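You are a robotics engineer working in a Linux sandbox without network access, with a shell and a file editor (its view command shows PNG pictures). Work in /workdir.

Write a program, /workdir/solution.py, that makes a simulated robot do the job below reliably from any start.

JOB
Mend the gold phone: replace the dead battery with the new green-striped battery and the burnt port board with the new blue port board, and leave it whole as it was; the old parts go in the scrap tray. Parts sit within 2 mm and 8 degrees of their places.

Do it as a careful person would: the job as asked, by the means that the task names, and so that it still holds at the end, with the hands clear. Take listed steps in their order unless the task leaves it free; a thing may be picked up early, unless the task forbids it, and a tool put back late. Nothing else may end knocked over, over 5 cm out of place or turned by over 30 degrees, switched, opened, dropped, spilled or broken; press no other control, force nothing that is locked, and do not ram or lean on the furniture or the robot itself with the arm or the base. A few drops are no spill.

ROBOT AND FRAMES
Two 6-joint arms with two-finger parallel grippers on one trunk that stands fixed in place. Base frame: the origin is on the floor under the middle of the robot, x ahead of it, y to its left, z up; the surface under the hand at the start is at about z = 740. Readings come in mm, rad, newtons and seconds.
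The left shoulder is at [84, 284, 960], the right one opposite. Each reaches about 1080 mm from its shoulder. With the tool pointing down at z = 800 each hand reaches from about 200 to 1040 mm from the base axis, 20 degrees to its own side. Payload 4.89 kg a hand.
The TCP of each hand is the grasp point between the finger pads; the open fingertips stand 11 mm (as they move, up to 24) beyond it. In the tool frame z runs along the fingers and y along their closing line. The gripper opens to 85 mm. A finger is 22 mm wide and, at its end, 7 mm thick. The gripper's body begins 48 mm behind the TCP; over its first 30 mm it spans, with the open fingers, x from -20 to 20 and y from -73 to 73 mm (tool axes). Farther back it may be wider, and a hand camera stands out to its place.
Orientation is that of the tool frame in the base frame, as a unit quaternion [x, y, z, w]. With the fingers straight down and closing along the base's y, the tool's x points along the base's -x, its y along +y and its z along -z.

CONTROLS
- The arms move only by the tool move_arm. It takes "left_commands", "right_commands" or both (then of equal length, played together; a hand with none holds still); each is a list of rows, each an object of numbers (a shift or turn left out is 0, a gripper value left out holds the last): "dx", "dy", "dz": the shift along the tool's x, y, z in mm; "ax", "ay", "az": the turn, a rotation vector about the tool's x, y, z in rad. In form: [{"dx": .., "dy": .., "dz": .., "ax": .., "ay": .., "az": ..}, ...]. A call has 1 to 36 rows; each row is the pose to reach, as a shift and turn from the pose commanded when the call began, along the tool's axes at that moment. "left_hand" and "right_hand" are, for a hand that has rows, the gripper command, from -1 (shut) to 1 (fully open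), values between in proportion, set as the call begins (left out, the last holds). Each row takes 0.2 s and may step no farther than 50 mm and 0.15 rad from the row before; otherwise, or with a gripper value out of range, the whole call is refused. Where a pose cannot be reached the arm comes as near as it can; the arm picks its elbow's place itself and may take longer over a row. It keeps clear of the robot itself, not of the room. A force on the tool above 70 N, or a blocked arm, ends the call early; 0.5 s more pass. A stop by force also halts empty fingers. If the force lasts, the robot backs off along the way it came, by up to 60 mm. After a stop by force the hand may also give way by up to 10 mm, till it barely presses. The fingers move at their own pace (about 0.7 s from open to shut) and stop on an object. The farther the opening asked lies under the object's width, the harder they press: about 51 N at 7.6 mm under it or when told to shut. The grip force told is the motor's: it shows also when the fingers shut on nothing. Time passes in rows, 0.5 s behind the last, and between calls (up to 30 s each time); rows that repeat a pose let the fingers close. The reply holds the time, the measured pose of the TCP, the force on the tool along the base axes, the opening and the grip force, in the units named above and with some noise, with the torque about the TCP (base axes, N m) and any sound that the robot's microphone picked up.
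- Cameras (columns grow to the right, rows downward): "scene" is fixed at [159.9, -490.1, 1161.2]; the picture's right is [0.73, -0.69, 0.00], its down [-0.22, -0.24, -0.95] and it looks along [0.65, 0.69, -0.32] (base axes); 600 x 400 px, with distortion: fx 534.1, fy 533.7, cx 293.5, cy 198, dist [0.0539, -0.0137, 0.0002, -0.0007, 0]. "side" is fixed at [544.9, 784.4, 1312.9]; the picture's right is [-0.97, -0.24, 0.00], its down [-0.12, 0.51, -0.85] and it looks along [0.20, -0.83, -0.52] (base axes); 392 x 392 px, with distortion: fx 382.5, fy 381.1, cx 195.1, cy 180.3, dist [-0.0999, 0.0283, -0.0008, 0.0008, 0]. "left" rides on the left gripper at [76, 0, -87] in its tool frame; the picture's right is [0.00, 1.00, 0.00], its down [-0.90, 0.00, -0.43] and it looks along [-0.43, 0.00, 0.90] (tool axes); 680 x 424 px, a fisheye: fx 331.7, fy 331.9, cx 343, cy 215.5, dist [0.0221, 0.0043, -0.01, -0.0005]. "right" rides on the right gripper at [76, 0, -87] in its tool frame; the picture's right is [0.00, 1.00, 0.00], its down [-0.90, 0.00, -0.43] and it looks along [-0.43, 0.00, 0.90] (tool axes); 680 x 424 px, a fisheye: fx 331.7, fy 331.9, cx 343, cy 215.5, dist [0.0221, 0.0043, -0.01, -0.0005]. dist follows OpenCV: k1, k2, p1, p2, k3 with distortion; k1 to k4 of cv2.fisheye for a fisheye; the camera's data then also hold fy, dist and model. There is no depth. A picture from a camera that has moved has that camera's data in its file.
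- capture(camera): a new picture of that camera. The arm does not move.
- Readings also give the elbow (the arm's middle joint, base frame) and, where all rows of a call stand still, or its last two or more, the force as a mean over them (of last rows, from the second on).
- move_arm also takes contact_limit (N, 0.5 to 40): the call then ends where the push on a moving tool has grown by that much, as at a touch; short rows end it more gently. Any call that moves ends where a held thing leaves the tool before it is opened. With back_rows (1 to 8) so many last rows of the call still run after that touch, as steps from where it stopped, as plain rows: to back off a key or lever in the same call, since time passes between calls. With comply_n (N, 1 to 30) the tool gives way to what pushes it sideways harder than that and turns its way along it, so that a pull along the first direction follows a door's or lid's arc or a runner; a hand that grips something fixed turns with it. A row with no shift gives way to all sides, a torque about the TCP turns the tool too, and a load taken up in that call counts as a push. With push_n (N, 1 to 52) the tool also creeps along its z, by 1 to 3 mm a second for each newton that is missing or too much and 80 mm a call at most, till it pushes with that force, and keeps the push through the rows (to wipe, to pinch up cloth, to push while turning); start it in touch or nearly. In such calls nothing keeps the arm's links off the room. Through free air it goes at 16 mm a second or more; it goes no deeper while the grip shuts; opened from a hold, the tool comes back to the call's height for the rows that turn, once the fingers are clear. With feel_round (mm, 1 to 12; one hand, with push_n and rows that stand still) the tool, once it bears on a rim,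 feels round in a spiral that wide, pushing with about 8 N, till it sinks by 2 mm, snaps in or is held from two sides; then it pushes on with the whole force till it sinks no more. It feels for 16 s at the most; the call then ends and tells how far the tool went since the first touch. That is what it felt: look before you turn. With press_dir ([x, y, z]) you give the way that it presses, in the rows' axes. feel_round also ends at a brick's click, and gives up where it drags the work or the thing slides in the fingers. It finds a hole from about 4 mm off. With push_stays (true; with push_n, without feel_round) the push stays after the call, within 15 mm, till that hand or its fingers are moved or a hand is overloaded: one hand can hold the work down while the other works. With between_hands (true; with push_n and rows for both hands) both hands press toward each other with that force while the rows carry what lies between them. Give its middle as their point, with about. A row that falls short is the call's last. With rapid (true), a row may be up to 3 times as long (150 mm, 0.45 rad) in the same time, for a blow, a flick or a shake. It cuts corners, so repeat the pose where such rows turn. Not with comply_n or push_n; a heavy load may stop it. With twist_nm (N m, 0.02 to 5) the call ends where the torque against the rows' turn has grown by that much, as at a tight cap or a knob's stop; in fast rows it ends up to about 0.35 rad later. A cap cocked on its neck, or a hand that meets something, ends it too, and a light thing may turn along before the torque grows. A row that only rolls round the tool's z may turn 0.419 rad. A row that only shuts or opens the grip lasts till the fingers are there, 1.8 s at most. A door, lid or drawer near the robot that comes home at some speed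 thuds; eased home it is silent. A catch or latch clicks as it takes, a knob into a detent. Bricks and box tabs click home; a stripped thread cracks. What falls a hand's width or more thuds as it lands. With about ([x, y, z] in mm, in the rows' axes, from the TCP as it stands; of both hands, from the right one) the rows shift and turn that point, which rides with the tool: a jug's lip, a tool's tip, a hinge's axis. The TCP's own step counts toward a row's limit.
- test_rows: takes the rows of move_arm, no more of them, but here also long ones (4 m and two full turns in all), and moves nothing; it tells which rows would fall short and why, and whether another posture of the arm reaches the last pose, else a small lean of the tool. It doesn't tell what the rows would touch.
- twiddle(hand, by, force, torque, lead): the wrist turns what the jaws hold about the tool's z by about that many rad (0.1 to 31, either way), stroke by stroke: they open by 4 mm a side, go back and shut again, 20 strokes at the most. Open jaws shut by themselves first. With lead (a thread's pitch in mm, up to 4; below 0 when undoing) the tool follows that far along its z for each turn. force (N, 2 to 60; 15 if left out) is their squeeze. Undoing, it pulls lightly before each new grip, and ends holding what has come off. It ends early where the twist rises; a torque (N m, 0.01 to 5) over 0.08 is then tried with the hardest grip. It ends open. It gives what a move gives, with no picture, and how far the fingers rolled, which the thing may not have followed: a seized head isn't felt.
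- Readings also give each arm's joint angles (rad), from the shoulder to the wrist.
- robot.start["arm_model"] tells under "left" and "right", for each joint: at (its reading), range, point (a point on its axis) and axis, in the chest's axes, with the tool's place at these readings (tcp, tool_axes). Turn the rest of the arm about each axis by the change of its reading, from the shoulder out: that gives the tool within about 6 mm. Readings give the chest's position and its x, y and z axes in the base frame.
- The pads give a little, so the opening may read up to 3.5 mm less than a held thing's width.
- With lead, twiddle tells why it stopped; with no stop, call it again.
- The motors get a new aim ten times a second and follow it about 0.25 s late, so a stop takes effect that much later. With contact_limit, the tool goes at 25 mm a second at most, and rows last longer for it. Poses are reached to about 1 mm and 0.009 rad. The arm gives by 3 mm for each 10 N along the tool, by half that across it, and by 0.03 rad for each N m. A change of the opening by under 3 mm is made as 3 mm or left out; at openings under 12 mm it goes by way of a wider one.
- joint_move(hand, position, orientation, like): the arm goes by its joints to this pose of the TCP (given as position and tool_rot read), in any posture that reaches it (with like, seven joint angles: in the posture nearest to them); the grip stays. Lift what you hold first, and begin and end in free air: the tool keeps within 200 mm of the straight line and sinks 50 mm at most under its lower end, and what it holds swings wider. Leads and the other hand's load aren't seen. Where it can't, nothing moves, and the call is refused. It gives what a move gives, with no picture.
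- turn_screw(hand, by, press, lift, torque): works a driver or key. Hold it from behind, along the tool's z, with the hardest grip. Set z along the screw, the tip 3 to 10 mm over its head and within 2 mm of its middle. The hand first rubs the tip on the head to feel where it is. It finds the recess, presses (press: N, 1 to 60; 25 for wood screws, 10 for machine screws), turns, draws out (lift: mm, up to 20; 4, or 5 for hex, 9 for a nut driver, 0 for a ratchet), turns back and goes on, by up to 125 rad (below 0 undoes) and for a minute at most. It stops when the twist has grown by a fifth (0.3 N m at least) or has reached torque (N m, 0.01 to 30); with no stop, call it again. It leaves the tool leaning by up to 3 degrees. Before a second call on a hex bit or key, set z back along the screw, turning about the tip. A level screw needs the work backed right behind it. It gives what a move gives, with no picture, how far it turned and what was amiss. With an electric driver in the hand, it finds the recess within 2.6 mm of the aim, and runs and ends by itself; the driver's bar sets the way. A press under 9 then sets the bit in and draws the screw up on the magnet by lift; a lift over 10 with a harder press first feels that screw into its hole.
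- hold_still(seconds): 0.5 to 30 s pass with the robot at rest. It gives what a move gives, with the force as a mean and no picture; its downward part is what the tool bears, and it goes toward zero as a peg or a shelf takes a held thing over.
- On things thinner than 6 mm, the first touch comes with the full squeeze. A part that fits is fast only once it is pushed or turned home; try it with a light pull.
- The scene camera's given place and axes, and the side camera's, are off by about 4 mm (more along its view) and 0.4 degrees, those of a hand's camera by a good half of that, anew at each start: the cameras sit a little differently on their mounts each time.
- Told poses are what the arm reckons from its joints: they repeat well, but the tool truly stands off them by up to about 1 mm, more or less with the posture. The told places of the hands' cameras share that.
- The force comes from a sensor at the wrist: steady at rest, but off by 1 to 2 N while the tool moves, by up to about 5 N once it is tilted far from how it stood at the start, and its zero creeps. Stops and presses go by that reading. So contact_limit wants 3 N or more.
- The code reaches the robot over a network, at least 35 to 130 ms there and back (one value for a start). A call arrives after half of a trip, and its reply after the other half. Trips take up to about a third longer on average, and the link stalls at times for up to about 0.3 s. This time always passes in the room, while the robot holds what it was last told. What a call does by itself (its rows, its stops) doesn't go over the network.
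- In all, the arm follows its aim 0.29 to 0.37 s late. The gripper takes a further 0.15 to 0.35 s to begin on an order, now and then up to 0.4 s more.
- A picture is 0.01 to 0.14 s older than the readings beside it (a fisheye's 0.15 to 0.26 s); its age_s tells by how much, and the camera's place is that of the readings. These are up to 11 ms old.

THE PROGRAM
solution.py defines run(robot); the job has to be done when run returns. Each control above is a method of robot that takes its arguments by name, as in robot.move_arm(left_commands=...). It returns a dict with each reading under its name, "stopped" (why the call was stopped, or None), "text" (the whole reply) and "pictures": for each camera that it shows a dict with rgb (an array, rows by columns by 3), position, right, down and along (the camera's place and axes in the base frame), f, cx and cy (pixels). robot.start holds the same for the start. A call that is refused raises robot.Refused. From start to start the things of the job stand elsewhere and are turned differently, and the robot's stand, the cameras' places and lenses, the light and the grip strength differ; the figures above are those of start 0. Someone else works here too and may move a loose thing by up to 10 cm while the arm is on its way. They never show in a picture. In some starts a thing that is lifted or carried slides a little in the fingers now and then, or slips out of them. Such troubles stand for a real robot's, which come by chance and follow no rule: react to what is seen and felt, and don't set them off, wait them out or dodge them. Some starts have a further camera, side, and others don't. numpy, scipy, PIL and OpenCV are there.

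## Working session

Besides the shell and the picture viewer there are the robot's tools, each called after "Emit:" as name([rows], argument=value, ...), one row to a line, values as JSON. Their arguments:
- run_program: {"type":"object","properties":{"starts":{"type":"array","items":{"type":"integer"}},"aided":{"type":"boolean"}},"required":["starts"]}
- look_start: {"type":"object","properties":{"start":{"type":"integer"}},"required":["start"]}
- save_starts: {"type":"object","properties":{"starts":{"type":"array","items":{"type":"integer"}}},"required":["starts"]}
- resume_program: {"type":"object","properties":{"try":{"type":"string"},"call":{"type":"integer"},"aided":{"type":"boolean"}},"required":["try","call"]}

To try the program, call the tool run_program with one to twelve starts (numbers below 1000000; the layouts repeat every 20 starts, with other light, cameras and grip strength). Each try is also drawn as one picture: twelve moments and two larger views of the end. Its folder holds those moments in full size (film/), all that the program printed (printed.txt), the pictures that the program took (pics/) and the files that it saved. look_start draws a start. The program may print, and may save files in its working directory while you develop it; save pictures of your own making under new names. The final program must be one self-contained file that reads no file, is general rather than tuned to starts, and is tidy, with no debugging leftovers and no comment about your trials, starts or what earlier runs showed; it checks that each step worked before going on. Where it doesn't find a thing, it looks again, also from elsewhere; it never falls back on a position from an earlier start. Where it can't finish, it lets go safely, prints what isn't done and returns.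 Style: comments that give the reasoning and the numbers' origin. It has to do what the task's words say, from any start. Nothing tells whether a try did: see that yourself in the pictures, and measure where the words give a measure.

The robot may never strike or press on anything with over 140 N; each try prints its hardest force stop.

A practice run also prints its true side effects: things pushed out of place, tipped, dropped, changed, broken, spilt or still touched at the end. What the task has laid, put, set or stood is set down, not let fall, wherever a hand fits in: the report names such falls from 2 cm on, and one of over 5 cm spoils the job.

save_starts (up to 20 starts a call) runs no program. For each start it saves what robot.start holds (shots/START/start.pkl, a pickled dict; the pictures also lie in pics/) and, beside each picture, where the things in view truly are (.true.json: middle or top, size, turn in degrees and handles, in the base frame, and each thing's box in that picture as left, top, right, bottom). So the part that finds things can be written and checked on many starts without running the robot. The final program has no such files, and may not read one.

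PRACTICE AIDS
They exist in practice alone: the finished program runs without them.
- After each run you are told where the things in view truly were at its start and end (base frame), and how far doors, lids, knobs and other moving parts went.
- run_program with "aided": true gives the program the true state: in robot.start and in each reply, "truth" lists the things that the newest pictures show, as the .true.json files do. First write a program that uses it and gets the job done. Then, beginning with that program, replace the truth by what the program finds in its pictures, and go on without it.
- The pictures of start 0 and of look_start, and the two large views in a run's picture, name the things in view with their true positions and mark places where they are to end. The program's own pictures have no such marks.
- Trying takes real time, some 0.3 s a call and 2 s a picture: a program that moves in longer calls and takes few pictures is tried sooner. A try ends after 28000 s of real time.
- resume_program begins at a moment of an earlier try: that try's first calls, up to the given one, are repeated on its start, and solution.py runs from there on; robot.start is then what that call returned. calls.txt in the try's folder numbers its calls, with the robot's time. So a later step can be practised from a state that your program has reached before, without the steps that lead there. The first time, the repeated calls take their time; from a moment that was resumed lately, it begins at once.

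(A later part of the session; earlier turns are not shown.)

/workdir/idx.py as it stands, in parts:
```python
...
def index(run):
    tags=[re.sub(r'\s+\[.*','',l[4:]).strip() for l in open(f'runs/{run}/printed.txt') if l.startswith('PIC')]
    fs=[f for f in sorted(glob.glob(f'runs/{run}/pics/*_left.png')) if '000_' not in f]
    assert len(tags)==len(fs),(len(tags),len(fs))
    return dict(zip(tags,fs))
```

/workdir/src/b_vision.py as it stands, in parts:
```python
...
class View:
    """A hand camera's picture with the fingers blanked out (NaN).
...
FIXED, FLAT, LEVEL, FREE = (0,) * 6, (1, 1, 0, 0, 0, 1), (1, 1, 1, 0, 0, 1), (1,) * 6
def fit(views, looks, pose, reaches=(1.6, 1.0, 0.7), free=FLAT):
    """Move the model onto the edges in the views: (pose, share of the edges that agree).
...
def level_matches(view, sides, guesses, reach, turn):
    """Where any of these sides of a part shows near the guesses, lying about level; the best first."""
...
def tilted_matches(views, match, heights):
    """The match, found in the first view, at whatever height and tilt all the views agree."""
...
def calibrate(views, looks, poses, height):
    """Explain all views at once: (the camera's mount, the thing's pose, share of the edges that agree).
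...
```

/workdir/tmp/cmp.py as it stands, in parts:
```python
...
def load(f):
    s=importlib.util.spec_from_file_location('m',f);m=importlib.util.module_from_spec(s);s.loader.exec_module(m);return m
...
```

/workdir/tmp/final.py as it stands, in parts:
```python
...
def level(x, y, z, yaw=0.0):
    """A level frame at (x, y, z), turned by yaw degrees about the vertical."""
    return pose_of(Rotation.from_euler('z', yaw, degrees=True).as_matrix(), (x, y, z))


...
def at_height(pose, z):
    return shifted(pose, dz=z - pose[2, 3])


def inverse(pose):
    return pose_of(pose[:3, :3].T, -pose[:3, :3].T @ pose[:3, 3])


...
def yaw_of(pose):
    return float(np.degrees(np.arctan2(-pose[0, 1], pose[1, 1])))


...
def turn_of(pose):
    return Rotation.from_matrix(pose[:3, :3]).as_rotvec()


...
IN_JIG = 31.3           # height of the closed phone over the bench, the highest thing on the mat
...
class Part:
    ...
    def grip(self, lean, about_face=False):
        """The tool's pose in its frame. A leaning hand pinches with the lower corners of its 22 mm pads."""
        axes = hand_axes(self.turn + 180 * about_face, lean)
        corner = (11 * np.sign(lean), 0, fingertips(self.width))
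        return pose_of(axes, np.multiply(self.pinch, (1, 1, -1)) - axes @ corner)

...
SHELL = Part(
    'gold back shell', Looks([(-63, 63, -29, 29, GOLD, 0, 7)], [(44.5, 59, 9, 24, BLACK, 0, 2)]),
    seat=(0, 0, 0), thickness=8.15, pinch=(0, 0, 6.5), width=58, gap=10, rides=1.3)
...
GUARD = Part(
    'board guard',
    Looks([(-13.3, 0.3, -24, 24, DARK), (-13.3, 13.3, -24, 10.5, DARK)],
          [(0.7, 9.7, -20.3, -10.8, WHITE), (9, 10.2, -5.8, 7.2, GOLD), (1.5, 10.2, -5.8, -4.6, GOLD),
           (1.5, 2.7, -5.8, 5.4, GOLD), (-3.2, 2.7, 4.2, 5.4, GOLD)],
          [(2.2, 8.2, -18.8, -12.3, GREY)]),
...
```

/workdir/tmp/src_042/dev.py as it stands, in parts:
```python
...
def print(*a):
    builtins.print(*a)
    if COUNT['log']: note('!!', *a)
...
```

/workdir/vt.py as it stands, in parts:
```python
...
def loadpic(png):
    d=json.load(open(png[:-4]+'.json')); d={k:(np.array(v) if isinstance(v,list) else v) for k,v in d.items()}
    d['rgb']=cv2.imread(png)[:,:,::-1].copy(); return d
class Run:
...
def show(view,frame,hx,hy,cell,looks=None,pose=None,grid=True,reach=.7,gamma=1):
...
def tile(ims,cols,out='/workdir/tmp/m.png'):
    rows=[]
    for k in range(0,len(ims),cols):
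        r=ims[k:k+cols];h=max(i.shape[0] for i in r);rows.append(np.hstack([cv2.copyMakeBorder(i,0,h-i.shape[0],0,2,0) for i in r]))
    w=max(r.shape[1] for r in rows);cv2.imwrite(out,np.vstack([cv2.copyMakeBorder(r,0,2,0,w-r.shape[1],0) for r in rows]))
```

View /workdir/tmp/m1.png

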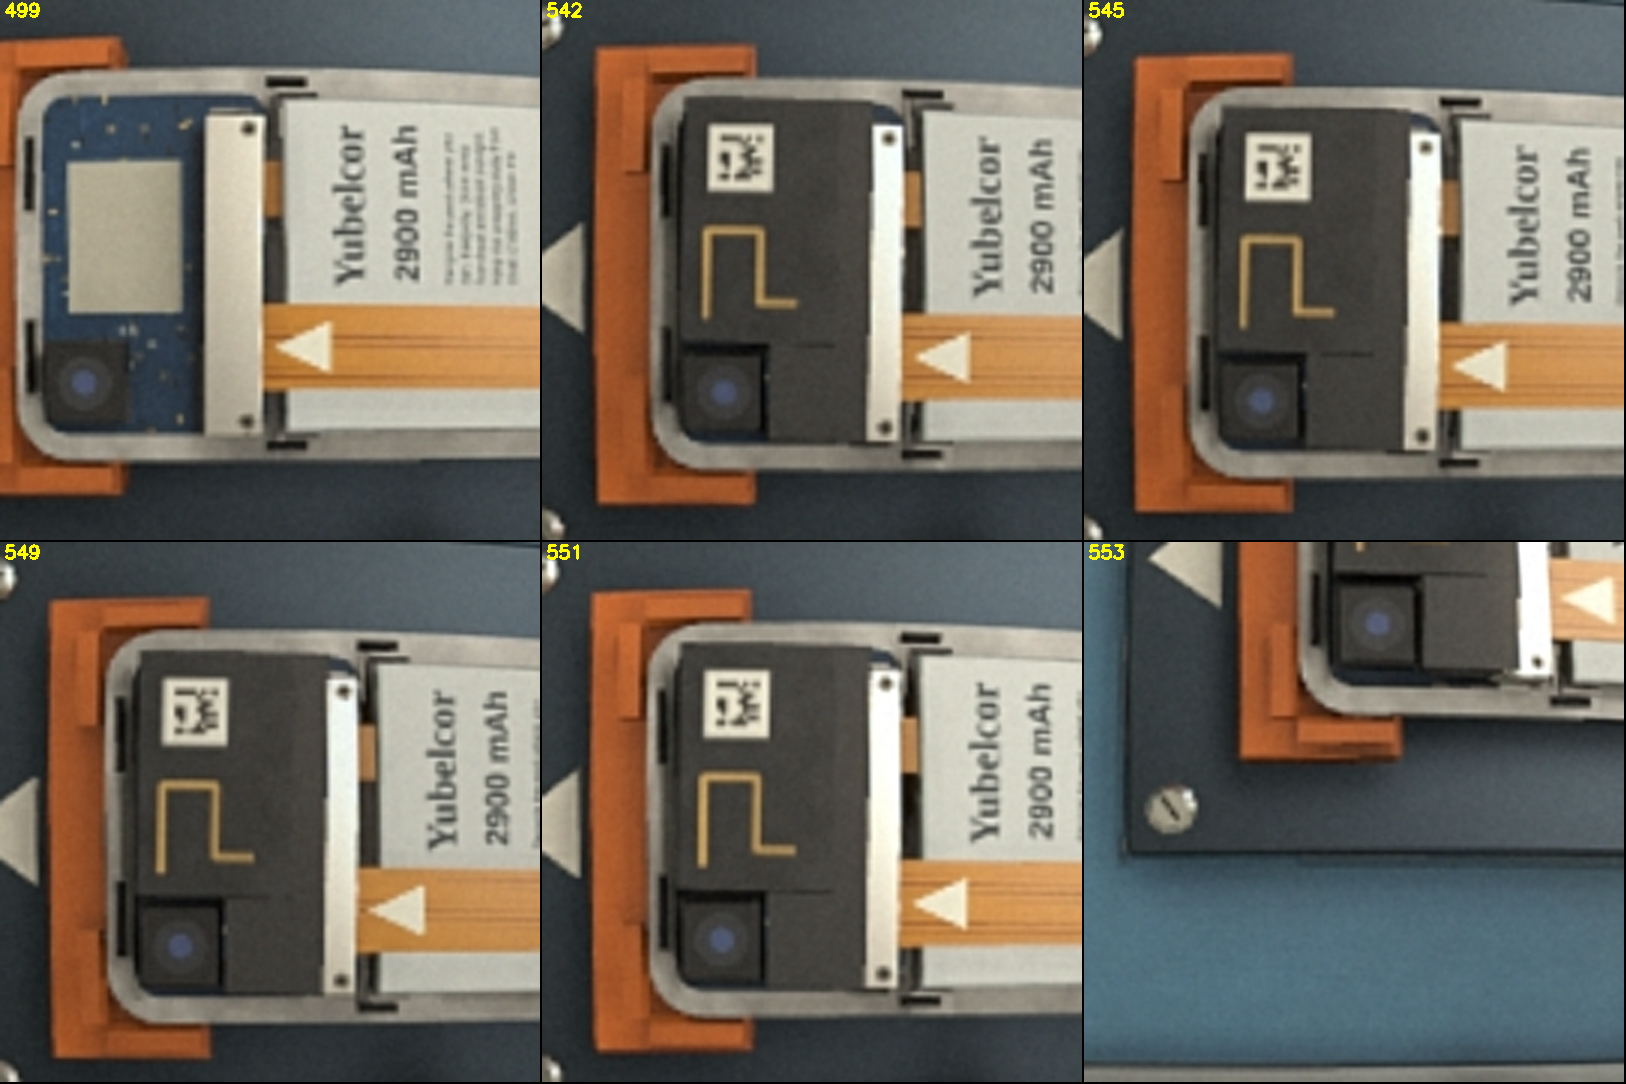

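View /workdir/tmp/m.png

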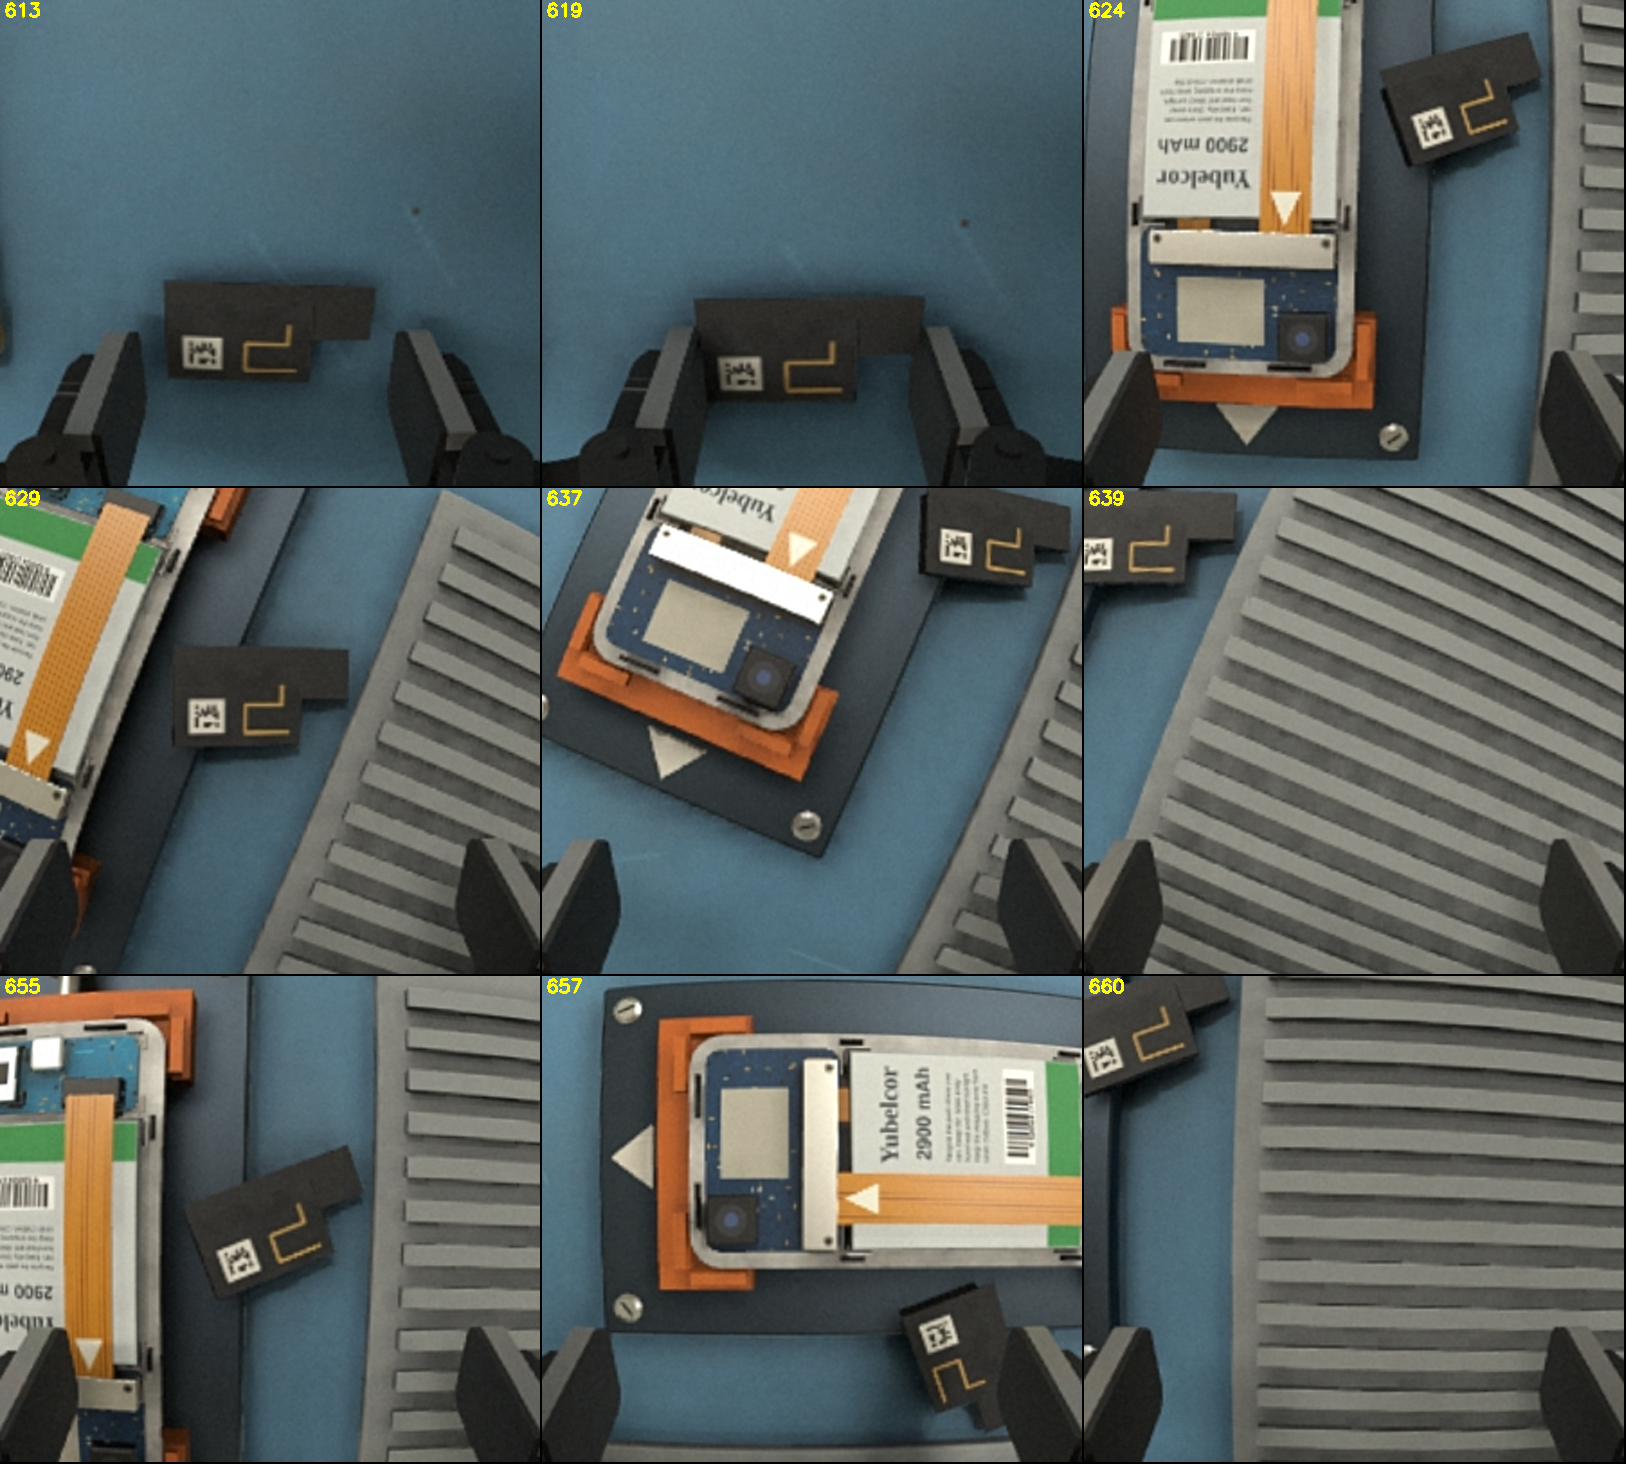

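```bash
cd /workdir && ./build.sh && cat src/dev.py && cat runs/042_start44/printed.txt runs/042_start48/printed.txt
```

```text
# DEV-BEGIN
import builtins
VERBOSE = False
np.set_printoptions(suppress=True, linewidth=200)
COUNT = dict(pic=0, log=None, t=0)
def note(*a):
    if COUNT['log'] is None: builtins.print(*a)
    else: builtins.print(*a, file=COUNT['log'], flush=True)
def print(*a):
    builtins.print(*a)
    if COUNT['log']: note('!!', *a)
def start_log(): COUNT['log'] = open('log.txt', 'w')
def trace(arm, reply, leg, limits):
    COUNT['t'] = reply.get('time')
    if VERBOSE or (reply['stopped'] and 'as was asked' not in reply['stopped']) or 'out of reach' in reply['text'] or 'thud' in reply['text']:
        note('    mv', reply.get('time'), np.round(leg[-1][:3, 3], 1), '->', reply[arm.side + '_position'], 'F', arm.force, 'w', arm.opening, limits, reply['stopped'] or '', [l for l in reply['text'].splitlines() if l.startswith('heard')])
def log_picture(job):
    COUNT['pic'] += 1
    note('PIC', COUNT['pic'], job.arm.opening, np.round(job.arm.pose[:3, 3], 1), COUNT['t'])
def log_fit(tag, part, a, b, share):
    d = inverse(a) @ b
    note('   FIT', tag, '|', part.name, '|', np.round(d[:3, 3], 2), round(yaw_of(d), 2), round(share, 2), '| at', [round(float(v), 2) for v in (*a[:3, 3], yaw_of(a))])
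# DEV-END
the steel retainer is not where it was a moment ago; trying again
The phone is mended.
the steel retainer is not where it was a moment ago; trying again
The phone is mended.
```

Emit:
run_program(starts=[44,46,48])

```text
start 44: the program ran to its end; ended at 1037 s after 602 calls; force stops 0; side effects: none; picture: runs/043_start44/film.png
truly, at the start (base frame, mm): green-striped battery middle [636.0, 24.0, 755.0], turned -68.0 degrees; blue port board middle [667.0, -64.0, 755.0], turned -68.0 degrees; phone mid frame middle [739.0, 147.0, 765.0], turned -90.0 degrees; gold back shell middle [739.0, 147.0, 767.0], turned -90.0 degrees; scrap top [815.0, 6.0, 744.0], turned -86.0 degrees; ribbed rest middle [759.0, 347.0, 745.0], turned -90.0 degrees; yellow sim card middle [681.0, 575.0, 753.0], turned -90.0 degrees; rubber press pad middle [677.0, -382.0, 757.0], turned -90.0 degrees; coin motor middle [754.0, 567.0, 755.0], turned -90.0 degrees; new display middle [572.0, -382.0, 753.0], turned 180.0 degrees; display rest middle [622.0, -382.0, 746.0], turned -90.0 degrees; spares rest middle [650.0, -22.0, 746.0], turned -68.0 degrees; white torch module middle [754.0, 619.0, 755.0], turned -90.0 degrees; ringer speaker middle [681.0, 647.0, 755.0], turned -90.0 degrees; steel board shield middle [831.0, 575.0, 755.0], turned -90.0 degrees; module rest middle [759.0, 647.0, 746.0], turned -90.0 degrees
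truly, at the end (base frame, mm): green-striped battery middle [737.0, 147.0, 765.0], turned -90.0 degrees; blue port board middle [690.0, 147.0, 766.0], turned -90.0 degrees; phone mid frame middle [739.0, 147.0, 765.0], turned -90.0 degrees; gold back shell middle [739.0, 147.0, 767.0], turned -90.0 degrees; dead battery middle [816.0, -8.0, 746.0], turned -86.0 degrees; burnt port board middle [807.0, 52.0, 746.0], turned 4.0 degrees; scrap top [815.0, 6.0, 744.0], turned -86.0 degrees; scrap tray middle [815.0, 6.0, 752.0], turned -86.0 degrees; leaflet middle [1013.0, 208.0, 873.0], turned -92.0 degrees; spares rest middle [650.0, -22.0, 746.0], turned -68.0 degrees; new display middle [572.0, -382.0, 753.0], turned 180.0 degrees; red frame middle [637.0, -617.0, 756.0], turned 180.0 degrees; display rest middle [622.0, -382.0, 746.0], turned -90.0 degrees; ribbed rest middle [759.0, 347.0, 745.0], turned -90.0 degrees; rubber press pad middle [677.0, -382.0, 757.0], turned -90.0 degrees; drip tray middle [807.0, -427.0, 749.0], turned -90.0 degrees
something keeps the fingers from the board guard; trying again
something keeps the fingers from the board guard; trying again
The phone is mended.

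start 46: the program ran to its end; ended at 917 s after 539 calls; force stops 0; side effects: none; picture: runs/043_start46/film.png
truly, at the start (base frame, mm): green-striped battery middle [680.0, -18.0, 755.0], turned -92.0 degrees; blue port board middle [673.0, -111.0, 755.0], turned -92.0 degrees; phone mid frame middle [739.0, 147.0, 765.0], turned -90.0 degrees; gold back shell middle [739.0, 147.0, 767.0], turned -90.0 degrees; scrap top [867.0, -56.0, 744.0], turned -92.0 degrees; spares rest middle [674.0, -66.0, 746.0], turned -92.0 degrees; new display middle [572.0, -382.0, 753.0], turned 180.0 degrees; scrap tray middle [867.0, -56.0, 752.0], turned -92.0 degrees; display rest middle [622.0, -382.0, 746.0], turned -90.0 degrees; rubber press pad middle [677.0, -382.0, 757.0], turned -90.0 degrees; ribbed rest middle [759.0, 347.0, 745.0], turned -90.0 degrees
truly, at the end (base frame, mm): green-striped battery middle [737.0, 147.0, 765.0], turned -90.0 degrees; blue port board middle [690.0, 147.0, 766.0], turned -90.0 degrees; phone mid frame middle [739.0, 147.0, 765.0], turned -90.0 degrees; gold back shell middle [739.0, 147.0, 767.0], turned -90.0 degrees; dead battery middle [865.0, -71.0, 746.0], turned -91.0 degrees; burnt port board middle [864.0, -12.0, 746.0], turned -4.0 degrees; scrap top [867.0, -56.0, 744.0], turned -92.0 degrees; scrap tray middle [867.0, -56.0, 752.0], turned -92.0 degrees; spares rest middle [674.0, -66.0, 746.0], turned -92.0 degrees; new display middle [572.0, -382.0, 753.0], turned 180.0 degrees; red frame middle [637.0, -617.0, 756.0], turned 180.0 degrees; display rest middle [622.0, -382.0, 746.0], turned -90.0 degrees; leaflet middle [1028.0, 250.0, 873.0], turned -90.0 degrees; rubber press pad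 middle [677.0, -382.0, 757.0], turned -90.0 degrees; ribbed rest middle [759.0, 347.0, 745.0], turned -90.0 degrees; drip tray middle [807.0, -427.0, 749.0], turned -90.0 degrees
The phone is mended.

start 48: the program ran to its end; ended at 955 s after 535 calls; force stops 0; side effects: none; picture: runs/043_start48/film.png
truly, at the start (base frame, mm): green-striped battery middle [583.0, 49.0, 755.0], turned -99.0 degrees; blue port board middle [565.0, -42.0, 755.0], turned -99.0 degrees; phone mid frame middle [739.0, 147.0, 765.0], turned -90.0 degrees; gold back shell middle [739.0, 147.0, 767.0], turned -90.0 degrees; scrap top [769.0, -37.0, 744.0], turned -107.0 degrees; ribbed rest middle [759.0, 347.0, 745.0], turned -90.0 degrees; spares rest middle [572.0, 2.0, 746.0], turned -99.0 degrees; coin motor middle [754.0, 567.0, 755.0], turned -90.0 degrees; yellow sim card middle [681.0, 575.0, 753.0], turned -90.0 degrees; scrap tray middle [769.0, -37.0, 752.0], turned -107.0 degrees; new display middle [572.0, -382.0, 753.0], turned 180.0 degrees; steel board shield middle [831.0, 575.0, 755.0], turned -90.0 degrees; white torch module middle [754.0, 619.0, 755.0], turned -90.0 degrees; display rest middle [622.0, -382.0, 746.0], turned -90.0 degrees; rubber press pad middle [677.0, -382.0, 757.0], turned -90.0 degrees; ringer speaker middle [681.0, 647.0, 755.0], turned -90.0 degrees
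truly, at the end (base frame, mm): green-striped battery middle [737.0, 147.0, 765.0], turned -90.0 degrees; blue port board middle [690.0, 147.0, 766.0], turned -90.0 degrees; phone mid frame middle [739.0, 147.0, 765.0], turned -90.0 degrees; gold back shell middle [739.0, 147.0, 767.0], turned -90.0 degrees; dead battery middle [764.0, -51.0, 746.0], turned -107.0 degrees; burnt port board middle [777.0, 8.0, 746.0], turned -17.0 degrees; scrap top [769.0, -37.0, 744.0], turned -107.0 degrees; scrap tray middle [769.0, -37.0, 752.0], turned -107.0 degrees; leaflet middle [1021.0, 130.0, 873.0], turned -86.0 degrees; spares rest middle [572.0, 2.0, 746.0], turned -99.0 degrees; new display middle [572.0, -382.0, 753.0], turned 180.0 degrees; red frame middle [637.0, -617.0, 756.0], turned 180.0 degrees; display rest middle [622.0, -382.0, 746.0], turned -90.0 degrees; rubber press pad middle [677.0, -382.0, 757.0], turned -90.0 degrees; ribbed rest middle [759.0, 347.0, 745.0], turned -90.0 degrees; drip tray middle [807.0, -427.0, 749.0], turned -90.0 degrees
The phone is mended.
```

```bash
cd /workdir && for s in 44 46 48; do echo "== $s"; grep -E "calibrate|calshare|^eye" runs/043_start$s/log.txt; grep -E "FIT (placed|hover)" runs/043_start$s/log.txt | cut -c1-90; done
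```

```text
== 44
eye [ 75.67   0.11 -87.  ] [0.89 0.53 0.  ]
calibrate [ 0.94 -0.97 -1.81  0.21 -0.18  0.43 -0.88 -1.22 -0.2 ] 0.20086388439514713
calshare 0.7865168539325843
   FIT hover | blue port board | [-0.44  0.17  0.  ] -0.73 0.86 | at [666.45, -63.26, 758.
   FIT placed | blue port board | [0.46 0.51 0.3 ] -0.06 1 | at [689.47, 147.12, 768.1, 0.
   FIT hover | buzzer motor | [0.11 0.03 0.  ] -0.15 0.93 | at [592.86, 177.53, 744.1, -0.
   FIT placed | buzzer motor | [-0.19  0.64  1.31] -0.1 1 | at [689.49, 134.32, 768.3, 0.0
   FIT hover | green-striped battery | [0.85 0.19 0.  ] -0.21 0.9 | at [631.52, 22.48, 756
   FIT placed | green-striped battery | [-0.   -0.06 -1.37] -0.2 1 | at [732.27, 147.18, 7
   FIT hover | ribbon bridge | [ 0.1  -0.38  0.  ] 0.1 0.83 | at [516.85, 321.01, 744.0, 0
   FIT placed | ribbon bridge | [0.22 0.33 0.86] -0.06 1 | at [731.96, 159.18, 768.6, 0.07
   FIT hover | steel retainer | [-0.13  0.04  0.  ] -0.05 1.0 | at [601.24, 333.16, 744.7,
   FIT placed | steel retainer | [ 0.06 -0.11  1.45] -0.17 1 | at [769.47, 148.62, 769.2, 
   FIT hover | board guard | [0.39 0.08 0.  ] -0.33 0.82 | at [525.92, 146.65, 745.6, -0.0
   FIT hover | board guard | [-0.33  0.03  0.  ] -0.08 0.8 | at [526.14, 146.67, 745.6, -0
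   FIT hover | board guard | [ 0.14 -0.23  0.  ] -0.56 0.94 | at [525.83, 146.89, 745.6, 0
   FIT hover | board guard | [ 0.08 -0.24  0.  ] -0.27 0.84 | at [594.62, 243.55, 745.6, 0
   FIT placed | board guard | [ 0.24 -0.17  1.3 ] 0.22 1 | at [783.27, 147.24, 770.2, 0.07
   FIT hover | loudspeaker | [ 0.04 -0.2   0.  ] 0.62 0.93 | at [585.86, 123.1, 745.6, 0.0
   FIT placed | loudspeaker | [ 0.12 -0.48  1.61] -0.1 1 | at [689.27, 147.12, 770.1, 0.07
   FIT hover | gold back shell | [0.8  0.18 0.  ] -0.08 0.89 | at [480.55, 212.68, 748.45,
   FIT placed | gold back shell | [-0.32  0.07  1.08] 0.16 1 | at [738.27, 147.18, 771.5, 
== 46
eye [ 77.39  -0.05 -86.3 ] [-0.14  0.85  0.  ]
calibrate [-1.57  4.65 -4.71 -0.44 -0.3   0.29  1.81  5.27 -0.24] 0.2093776205024449
calshare 0.8258426966292135
   FIT hover | blue port board | [-0.72  0.2   0.  ] -0.37 0.71 | at [673.59, -111.49, 759
   FIT placed | blue port board | [0.16 0.18 0.44] -0.02 1 | at [690.51, 146.15, 768.8, -0
   FIT hover | buzzer motor | [-0.23  0.21  0.  ] -0.25 0.98 | at [584.34, 184.95, 744.8, 
   FIT placed | buzzer motor | [ 0.34 -0.05 -0.15] -0.32 1 | at [690.5, 133.35, 769.1, -0.
   FIT hover | green-striped battery | [0.34 0.11 0.  ] -0.06 0.92 | at [676.01, -18.81, 7
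   FIT placed | green-striped battery | [-0.38  0.19 -1.71] 0.21 1 | at [733.31, 146.12, 7
   FIT hover | ribbon bridge | [-0.29 -0.02  0.  ] -0.11 0.96 | at [518.12, 332.52, 744.7,
   FIT placed | ribbon bridge | [-0.62  0.09  0.55] 0.68 1 | at [733.02, 158.12, 769.3, -0
   FIT hover | steel retainer | [0.27 0.07 0.  ] 0.03 1.0 | at [602.94, 346.75, 745.4, -0.
   FIT placed | steel retainer | [-0.02  0.09  1.81] -0.06 1 | at [770.51, 147.49, 770.3, 
   FIT hover | board guard | [-0.07 -0.2   0.  ] 0.18 0.87 | at [521.29, 146.79, 746.3, -0
   FIT placed | board guard | [-0.16 -0.11  0.99] -0.13 1 | at [784.31, 146.08, 771.0, -0.
   FIT hover | loudspeaker | [0.15 0.18 0.  ] -0.38 0.98 | at [581.33, 125.53, 746.3, 0.07
   FIT placed | loudspeaker | [ 0.34 -0.09  1.87] 0.51 1 | at [690.31, 146.15, 770.9, -0.0
   FIT hover | gold back shell | [-0.03  0.18  0.  ] -0.06 0.94 | at [541.78, 254.92, 749.
   FIT placed | gold back shell | [0.43 0.07 0.83] 0.15 1 | at [739.31, 146.11, 772.2, -0.
== 48
eye [ 75.73  -0.04 -86.93] [-1.33 -0.22  0.  ]
calibrate [-0.85 -1.24  0.66 -0.23  0.09  0.2   0.62 -0.99 -0.12] 0.2122773223638555
calshare 0.9382022471910112
   FIT hover | blue port board | [0.11 0.97 0.  ] 0.28 0.75 | at [565.96, -41.67, 759.24, 
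   FIT placed | blue port board | [ 0.27 -0.33  1.32] -0.01 1 | at [691.41, 146.97, 768.0,
   FIT hover | buzzer motor | [-0.26 -0.09  0.  ] 0.52 1.0 | at [533.36, 320.91, 744.3, 0.
   FIT placed | buzzer motor | [-0.03 -0.19  1.4 ] -0.79 1 | at [691.45, 134.17, 768.6, 0.
   FIT hover | green-striped battery | [-0.04  0.3   0.  ] -0.12 0.76 | at [579.61, 50.04,
   FIT placed | green-striped battery | [-0.23  0.19 -1.23] 0.24 1 | at [734.21, 147.1, 76
   FIT hover | ribbon bridge | [-0.04 -0.42  0.  ] 0.01 0.87 | at [551.56, 414.13, 744.2, 
   FIT placed | ribbon bridge | [-0.2  -0.1   1.26] 0.28 1 | at [733.87, 159.1, 768.9, 0.1
   FIT hover | steel retainer | [0.36 0.54 0.  ] -0.06 1.0 | at [500.43, 148.87, 744.9, 0.
   FIT placed | steel retainer | [-0.13 -0.3   2.54] 0.31 1 | at [771.41, 148.62, 769.4, 0
   FIT hover | board guard | [0.06 0.47 0.  ] 0.41 0.92 | at [593.29, 341.35, 745.8, 0.47]
   FIT placed | board guard | [-0.33 -0.27  2.14] 0.21 1 | at [785.21, 147.26, 770.1, 0.18
   FIT hover | loudspeaker | [0.23 0.45 0.  ] -0.26 0.92 | at [594.6, 152.07, 745.8, 0.5]
   FIT placed | loudspeaker | [-0.46 -0.08  2.02] 0.12 1 | at [691.21, 146.97, 770.6, 0.18
   FIT hover | gold back shell | [-0.53  0.24  0.  ] -0.03 0.84 | at [542.42, 245.02, 748.
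   FIT placed | gold back shell | [-0.41 -0.09  1.49] -0.07 1 | at [740.21, 147.12, 771.6,
```

```bash
cd /workdir && awk '/===== take_off board guard/,/===== take_off steel/' runs/043_start44/log.txt | cut -c1-190 | grep -v cand | head -60; echo; awk '/===== put_in board guard/,/===== put_in loud/' runs/043_start46/log.txt | cut -c1-190 | grep -v cand
```

```text
===== take_off board guard
PIC 22 85.1 [599.2 297.1 932.2] 174.0
find board guard
PIC 23 85.1 [784.  189.  797.4] 178.5
   lower [ 0.64 -0.17 -0.25] [-0.46  0.23 -0.07] [ 0.9 -0.6  0. ]
hold (3.5, 0, 4.3) 0.0 tilt 0.0
felt board guard [783.27 147.24 770.2 ] over table seat -0.25 over bench 29.9
   lower [-0.26  0.83 -0.7 ] [-0.11 -0.23 -0.18] [ 0.8 -0.1  0.1]
   width 48.1
PIC 24 48.1 [786.6 147.4 786.8] 198.3
   FIT gripped | board guard | [-0.06  0.    0.  ] -0.0 0.92 | at [783.27, 147.34, 770.2, 0.23]
   held [-0.05  0.   -0.26]
   pulled ['heard: pop'] [-0.1 -0.1 -0.1] [-0.2  0.7  9.8]
   lower [-0.02 -0.16  0.46] [ 0.34  0.23 -0.41] [ 0.1 -1.1 -0.1]
===== take_off steel retainer

===== put_in board guard
PIC 83 85.1 [603.6 296.9 933.5] 740.5
find board guard
PIC 84 85.1 [564.6 146.5 797.8] 743.6
hold (3.5, 0, 4.3) 0.0 tilt 0.0
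felt board guard [521.29 146.79 746.3 ] over table seat -24.85 over bench 5.3
PIC 85 56.3 [524.2 146.8 773.8] 746.9
   FIT hover | board guard | [-0.07 -0.2   0.  ] 0.18 0.87 | at [521.29, 146.79, 746.3, -0.38]
   lower [-0.27  0.47 -0.6 ] [-0.11  0.34 -0.26] [ 0.6 -0.7 -0.3]
   width 48.0
PIC 86 48.0 [524.4 147.1 762.6] 753.8
   FIT gripped | board guard | [0.28 0.   0.  ] -0.0 0.87 | at [521.22, 147.1, 746.3, -0.4]
   held [-0.62 -0.   -0.6 ]
   pulled [] [ 0.5 -0.8 -0.8] [ 0.  -0.1  9.4]
PIC 87 48.0 [786.7 146.3 797.8] 758.8
   FIT carried | board guard | [-0.  0.  0.] -0.0 0.82 | at [783.95, 146.32, 781.67, -0.41]
   lower [-0.15 -0.22  1.5 ] [ 0.11 -0.23  0.16] [ 1.3 -0.3  0. ]
find board guard
PIC 88 85.1 [784.2 189.6 797.6] 771.3
   FIT placed | board guard | [-0.16 -0.11  0.99] -0.13 1 | at [784.31, 146.08, 771.0, -0.05]
   lower [-0.07 -0.42  1.1 ] [0.23 0.11 0.16] [ 1.3 -0.5  0.4]
   proud board guard 1.1 []
   press 0.8 [-1.3  0.9 11.4] []
   press 0.7 [-4.3  1.5 17.7] []
   press -0.1 [-5.1  1.7 21.6] ['heard: snap']
   lower [ 0.03 -0.02  0.  ] [ 0.34  0.11 -0.41] [0.3 0.  0.4]
   proud board guard 0.0 ['heard: snap']
===== put_in loudspeaker
```

```bash
cd /workdir && awk '/===== put_in board guard/,/===== put_in loud/' runs/043_start44/log.txt | cut -c1-170 | grep -v cand | head -50
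```

```text
===== put_in board guard
PIC 82 85.1 [599.4 295.5 933.1] 726.5
find board guard
PIC 83 85.1 [567.5 147.1 796.8] 729.7
hold (3.5, 0, 4.3) 0.0 tilt 0.0
felt board guard [525.92 146.65 745.6 ] over table seat -24.85 over bench 5.3
PIC 84 56.4 [530.  146.7 772.4] 733.0
   FIT hover | board guard | [0.39 0.08 0.  ] -0.33 0.82 | at [525.92, 146.65, 745.6, -0.08]
   lower [-0.   -0.03  5.4 ] [-0.12 -0.11  0.07] [ 0.6 -0.8  1.5]
!! something keeps the fingers from the board guard; trying again
find board guard
PIC 85 85.1 [567.7 146.6 797.9] 740.6
PIC 86 85.1 [599.4 296.6 932. ] 744.3
find board guard
PIC 87 85.1 [567.8 146.3 797.2] 747.4
find board guard
PIC 88 85.1 [566.8 145.8 797.1] 750.3
PIC 89 85.1 [612.   90.5 797.5] 753.2
PIC 90 85.1 [612.9 200.6 797.2] 755.7
   tilted 2.71 0.91 0 [526.1 146.7 746.7] [-0.6 -1.8 -0.5] tilt 1.9
   tilted 2.71 0.91 0 [526.1 146.7 746.7] [-0.6 -1.8 -0.5] tilt 1.9
   tilted 2.71 0.91 0 [526.1 146.7 746.7] [-0.6 -1.8 -0.5] tilt 1.9
POSE board guard | 0 | [[0.9994896581354717, 0.008173679073194823, -0.03088064524335902, 526.135989699716], [-0.00783378740496112, 0.9999075775126954, 0.01111162488509493
hold (3.5, 0, 4.3) 0.0 tilt 0.0
felt board guard [526.14 146.67 745.6 ] over table seat -24.85 over bench 5.3
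PIC 91 56.4 [529.7 146.8 772.5] 761.8
   FIT hover | board guard | [-0.33  0.03  0.  ] -0.08 0.8 | at [526.14, 146.67, 745.6, -0.47]
   lower [ 0.1 -0.1  5.2] [0.12 0.11 0.09] [ 0.1 -0.6  1.5]
!! something keeps the fingers from the board guard; trying again
find board guard
PIC 92 85.1 [566.8 146.  797.9] 772.1
PIC 93 85.1 [599.3 296.6 932.8] 775.8
find board guard
PIC 94 85.1 [567.3 145.9 797.7] 779.0
find board guard
PIC 95 85.1 [567.3 145.9 797.6] 781.7
PIC 96 85.1 [611.7  91.1 797. ] 784.6
PIC 97 85.1 [612.1 201.  798. ] 787.1
   tilted 2.65 0.89 0 [525.8 146.9 745.6] [-3.1 -1.   0.4] tilt 3.2
   tilted 2.65 0.89 0 [525.8 146.9 745.6] [-3.1 -1.   0.4] tilt 3.2
   tilted 2.65 0.89 0 [525.8 146.9 745.6] [-3.1 -1.   0.4] tilt 3.2
POSE board guard | 0 | [[0.9998087529421404, -0.0066274541098321794, -0.018399304125540975, 525.8341259020344], [0.007601879286535507, 0.9985439806997575, 0.0534053371826
hold (0, -7, 4.3) -90 tilt 0.0
felt board guard [525.83 146.89 745.6 ] over table seat -26.0 over bench 5.3
PIC 98 31.5 [526.5 139.8 774.9] 795.1
   FIT hover | board guard | [ 0.14 -0.23  0.  ] -0.56 0.94 | at [525.83, 146.89, 745.6, 0.38]
   lower [ 0.16  0.01 -1.16] [ 0.   -0.   -0.22] [ 0.3  0.2 -0.2]
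   width 26.5
PIC 99 26.5 [526.1 139.7 763.7] 802.0
   FIT gripped | board guard | [0.   0.01 0.  ] 0.0 0.94 | at [526.33, 146.65, 745.6, -0.38]
```

```bash
cd /workdir && cat > tmp/r46.py <<'E'
from vt import *
r=Run('043_start46')
def V(n,op=85): return View(loadpic(f'runs/042_start46/pics/{n}_left.png'),r.eye,r.mount,op)
import builtins
bench=r.phone[2,3]-IN_JIG
seat=r.phone@GUARD.seat
for n in (542,545,549,551):
    ms=level_matches(V(n),GUARD.sides,[seat],10,20)
    m=ms[0];d=inverse(seat)@m.pose;builtins.print(n,np.round(d[:3,3],2),round(yaw_of(d),2),round(m.share,2))
for hov,gr,ca in ((519,525,528),(578,584,587),(613,619,None)):
    v=V(gr,48);g=v.tool@inverse(GUARD.grip(0))
    p,s=fit([v],GUARD.looks,g,(3,1.6,1,.7),LEVEL);builtins.print('gripped',np.round((inverse(g)@p)[:3,3],2),round(yaw_of(inverse(g)@p),2),round(s,2),np.round(v.tool[:3,3],1))
    if ca:
        v=V(ca,48);g=v.tool@inverse(GUARD.grip(0))
        p,s=fit([v],GUARD.looks,g,(3,1.6,1,.7),LEVEL);builtins.print('carried',np.round((inverse(g)@p)[:3,3],2),round(yaw_of(inverse(g)@p),2),round(s,2),'vs seat',np.round((inverse(seat)@p)[:3,3],2),round(yaw_of(inverse(seat)@p),2),np.round(np.degrees(turn_of(inverse(seat)@g)),2))
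guess=level(727,206,750,22)
for tri in ((635,637,639),(643,645,647),(649,651,653),(655,657,660)):
    views=[V(n) for n in tri]
    ms=level_matches(views[0],GUARD.sides,[guess],10,20)
    builtins.print(tri,[(round(m.score,2),round(m.share,2),GUARD.sides.index(m.side),np.round(m.pose[:3,3],1),round(yaw_of(m.pose))) for m in ms[:3]])
    grounds=bench+np.arange(0,IN_JIG+5,5)
    t=[f for m in ms[:3] for f in tilted_matches(views,m,grounds+m.side.thickness)]
    t.sort(key=lambda m:-m.score)
    for m in t[:3]: builtins.print('   ',round(m.score,2),round(m.share,2),GUARD.sides.index(m.side),np.round(m.pose[:3,3],1),np.round(np.degrees(turn_of(m.pose)),1),[round(fit([v],m.side.looks,m.pose,(.7,),FIXED)[1],2) for v in views])
E
PYTHONPATH=.:$PYTHONPATH python tmp/r46.py | grep -v cand
```

```text
542 [-0.11 -0.34  0.8 ] -1.2 0.88
545 [-0.16 -0.3   0.75] -1.15 0.9
549 [0.15 0.02 1.37] -1.29 0.93
551 [-0.03 -0.17  1.09] -1.33 0.89
gripped [ 0.56  0.1  -1.35] -1.6 0.83 [533.7 141.2 763.3]
carried [ 0.57  0.1  -1.37] -1.46 0.8 vs seat [0.17 1.8  9.82] 0.17 [-0.18  0.19  1.63]
gripped [ 1.67  0.02 -0.63] -0.78 0.93 [533.1 141.2 762.1]
carried [ 1.59  0.05 -0.53] -0.82 0.85 vs seat [ 0.51  1.18 10.13] 1.05 [ 0.19 -0.16  1.87]
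gripped [-0.85  0.08 -0.8 ] -0.0 0.86 [588.7 347.8 762.5]
(635, 637, 639) [(np.float64(2.55), np.float64(0.77), 0, array([727.1, 206.6, 751.9]), 22), (np.float64(1.17), np.float64(0.6), 1, array([727.1, 205.4, 751.6]), 23)]
    2.64 0.9 0 [727.1 206.7 752.1] [-15.4   2.1  21.8] [np.float64(0.79), np.float64(0.97), np.float64(0.94)]
    2.64 0.9 0 [727.1 206.7 752.1] [-15.4   2.   21.8] [np.float64(0.79), np.float64(0.97), np.float64(0.94)]
    2.63 0.9 0 [727.1 206.7 752.1] [-15.4   2.   21.8] [np.float64(0.79), np.float64(0.97), np.float64(0.94)]
(643, 645, 647) [(np.float64(2.61), np.float64(0.81), 0, array([727. , 206.8, 752.3]), 21), (np.float64(1.2), np.float64(0.64), 1, array([727. , 205.7, 752. ]), 23)]
    2.68 0.93 0 [727.2 206.7 752.1] [-15.8   2.5  21.7] [np.float64(0.88), np.float64(0.95), np.float64(0.95)]
    2.68 0.93 0 [727.2 206.7 752.1] [-15.8   2.5  21.7] [np.float64(0.88), np.float64(0.95), np.float64(0.95)]
    2.68 0.93 0 [727.2 206.7 752.1] [-15.8   2.5  21.7] [np.float64(0.88), np.float64(0.95), np.float64(0.95)]
(649, 651, 653) [(np.float64(2.48), np.float64(0.67), 0, array([727.1, 206.5, 750.7]), 22), (np.float64(1.16), np.float64(0.6), 1, array([727.4, 206.2, 753.6]), 21)]
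    2.71 0.94 0 [727.  206.6 752.3] [-15.2   2.1  21.6] [np.float64(0.89), np.float64(0.98), np.float64(0.95)]
    2.71 0.94 0 [727.  206.6 752.3] [-15.2   2.1  21.6] [np.float64(0.89), np.float64(0.98), np.float64(0.95)]
    2.71 0.94 0 [727.  206.6 752.3] [-15.2   2.1  21.6] [np.float64(0.89), np.float64(0.98), np.float64(0.95)]
(655, 657, 660) [(np.float64(2.6), np.float64(0.79), 0, array([727.2, 206.4, 750.4]), 23), (np.float64(1.15), np.float64(0.6), 1, array([727.1, 206.4, 751.3]), 22), (np.float64(0.85), np.float64(0.25), 1, array([717.5, 210. , 750.4]), 44)]
    2.47 0.79 0 [727.  206.8 752.1] [-16.2   1.4  22.2] [np.float64(0.69), np.float64(0.68), np.float64(0.95)]
    2.47 0.79 0 [727.  206.8 752.1] [-16.2   1.4  22.2] [np.float64(0.69), np.float64(0.68), np.float64(0.95)]
    2.47 0.79 0 [727.  206.8 752.1] [-16.2   1.4  22.2] [np.float64(0.69), np.float64(0.68), np.float64(0.95)]
```

```bash
cd /workdir && cat > tmp/cal46.py <<'E'
from vt import *
import builtins
P=builtins.print
r=Run('043_start46')
run=sys.argv[1] if len(sys.argv)>1 else '042_start46'
fs=sorted(glob.glob(f'runs/{run}/pics/*_left.png'),key=lambda f:int(os.path.basename(f).split('_')[0]))
for f in fs[:24]:
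    d=json.load(open(f[:-4]+'.json'));P(os.path.basename(f),np.round(d['position'],1),np.round(d['along'],2),np.round(d['right'],2))
P('\n'.join(l[:150] for l in r.lines[:40] if 'cand' not in l))
E
PYTHONPATH=.:$PYTHONPATH python tmp/cal46.py
```

```text
000_left.png [ 428.9  240.2 1174.3] [ 0.43 -0.   -0.9 ] [ 0.  1. -0.]
005_left.png [ 428.9  240.2 1174.3] [ 0.43 -0.   -0.9 ] [ 0.  1. -0.]
007_left.png [ 700.1  130.4 1080. ] [ 0.1  0.  -1. ] [0. 1. 0.]
010_left.png [733.5 148.5 905. ] [ 0.09  0.   -1.  ] [-0.01  1.    0.  ]
020_left.png [733.7 146.8 899.7] [-0.   0.1 -1. ] [-1.  0.  0.]
023_left.png [734.5 148.1 900. ] [ 0.09 -0.   -1.  ] [-0.01  1.   -0.  ]
025_left.png [724.1  68.6 900.1] [ 0.1 -0.  -1. ] [ 0.  1. -0.]
028_left.png [724.5 228.9 899.9] [ 0.1 -0.  -1. ] [ 0.  1. -0.]
030_left.png [674.4 147.6 899.7] [ 0.43  0.   -0.9 ] [0. 1. 0.]
033_left.png [734.6 206.7 900.1] [ 0.   -0.43 -0.9 ] [1. 0. 0.]
035_left.png [736.  147.6 899.8] [-0.  -0.1 -1. ] [ 1. -0. -0.]
038_left.png [ 700.5  130.3 1079.9] [ 0.09  0.   -1.  ] [0.01 1.   0.  ]
041_left.png [680.7 -22.6 905.1] [ 0.1 -0.  -1. ] [0.02 1.   0.  ]
043_left.png [ 699.1  130.4 1079.9] [ 0.1 -0.  -1. ] [ 0.01  1.   -0.  ]
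046_left.png [ 680.4 -114.8  905.1] [-0.    0.09 -1.  ] [-1. -0.  0.]
048_left.png [ 698.9  130.7 1080.2] [ 0.1 -0.  -1. ] [ 0.  1. -0.]
051_left.png [ 700.3   29.2 1080.5] [-0.    0.1  -0.99] [-1.  0.  0.]
053_left.png [ 799.2  -51.3 1079.5] [ 0.   0.1 -1. ] [-1.  0. -0.]
056_left.png [ 554.8  291.  1040.7] [ 0.09  0.   -1.  ] [-0.03  1.   -0.  ]
058_left.png [739.4 147.2 904.8] [ 0.1 -0.  -1. ] [-0.03  1.   -0.  ]
073_left.png [661.5 145.3 871.2] [ 0.43  0.   -0.9 ] [-0.02  1.   -0.01]
086_left.png [ 554.6  291.4 1040.1] [ 0.1  0.  -1. ] [-0.03  1.   -0.  ]
088_left.png [689.9 144.4 904.6] [ 0.1  0.  -1. ] [-0.03  1.    0.  ]
102_left.png [614.2 143.5 874.7] [ 0.42  0.02 -0.91] [-0.03  1.    0.01]
===== survey gold back shell
find gold back shell
PIC 1 85.1 [742.9 131.  971.9] 8.6
PIC 2 85.1 [776.8 149.9 797.3] 13.3
   lower [ 0.07 -0.17  5.45] [-0.23  0.11  0.38] [-0.1 -0.2  1.4]
PIC 3 84.8 [733.6 190.7 792.8] 27.3
PIC 4 84.8 [777.2 148.6 793.2] 32.9
PIC 5 84.8 [767.5  69.  792.2] 36.3
PIC 6 84.8 [767.9 229.3 793.1] 40.1
PIC 7 84.8 [751.9 148.9 813.8] 43.5
PIC 8 84.8 [735.2 130.8 813.8] 49.0
PIC 9 84.8 [735.4 105.1 792.2] 52.6
eye [ 77.39  -0.05 -86.3 ] [-0.14  0.85  0.  ]
calibrate [-1.57  4.65 -4.71 -0.44 -0.3   0.29  1.81  5.27 -0.24] 0.2093776205024449
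calshare 0.8258426966292135
STATE [[0.9999914009353672, -0.0029036211573954906, -0.0029609186912387545, -1.5665620293412879], [0.0029166396390487895, 0.9999860578263634, 0.004401
find green-striped battery
PIC 10 84.8 [743.  129.5 972.6] 58.4
```

```bash
cd /workdir && cat > tmp/cal46.py <<'E'
from vt import *
import builtins
P=builtins.print
r=Run('043_start46')
ns=('020','023','025','028','030','033','035')
def go(dz,height,verbose=True):
    mount=level(0,0,dz)
    v0=View(loadpic('runs/042_start46/pics/010_left.png'),r.eye,np.eye(4),85)
    seen=level_matches(v0,[SHELL],[level(735,148,766,0)],10,20)[0].pose
    P('seen',np.round(seen[:3,3],1),round(yaw_of(seen),2))
    rough=at_height(seen,height); mount=level(0,0,seen[2,3]-height)
    views,poses=[],[]
    for n in ns:
        v=View(loadpic(f'runs/042_start46/pics/{n}_left.png'),r.eye,mount,85)
        ms=level_matches(v,[SHELL],[rough],12,6)
        P(n,[(round(m.score,2),round(m.share,2),np.round(m.pose[:3,3],1),round(yaw_of(m.pose),2)) for m in ms[:2]])
        if ms and ms[0].share>.35: views.append(v);poses.append(ms[0].pose)
    m,ph,share=calibrate(views,SHELL.looks,poses,height)
    P('->',np.round(ph[:3,3],2),round(yaw_of(ph),2),share,[round(fit([v],SHELL.looks,ph,(.7,),FIXED)[1],2) for v in views])
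    return views,ph
views,ph=go(0,772.2)
tile([show(v,ph,72,38,.25,SHELL.looks,ph,grid=False) for v in views],4)
P(np.round(r.phone[:3,3],2),yaw_of(r.phone))
E
PYTHONPATH=.:$PYTHONPATH python tmp/cal46.py | grep -v cand
```

```text
seen [734.4 148.1 766.7] 0.04
020 [(np.float64(2.61), np.float64(0.92), array([737.7, 140.9, 772.2]), 0.06)]
023 [(np.float64(2.59), np.float64(0.96), array([733.9, 147.9, 772. ]), 0.09)]
025 []
028 [(np.float64(2.15), np.float64(0.81), array([729.5, 147.4, 771.5]), 0.23)]
030 [(np.float64(2.46), np.float64(0.9), array([733.9, 148.2, 770.4]), 0.24)]
033 [(np.float64(2.23), np.float64(0.95), array([741.3, 151.1, 770.4]), 0.05)]
035 [(np.float64(2.53), np.float64(0.96), array([741.4, 151.4, 772.1]), 0.08)]
calibrate [-2.15  4.52 -4.56 -0.63  0.45 -2.6   1.53  5.39  1.53] 0.2949340747576298
-> [739.18 146.26 772.2 ] 1.59 0.766815453286132 [np.float64(0.65), np.float64(0.78), np.float64(0.19), np.float64(0.78), np.float64(0.78), np.float64(0.75)]
[739.31 146.11 772.3 ] -0.045913473087165556
```

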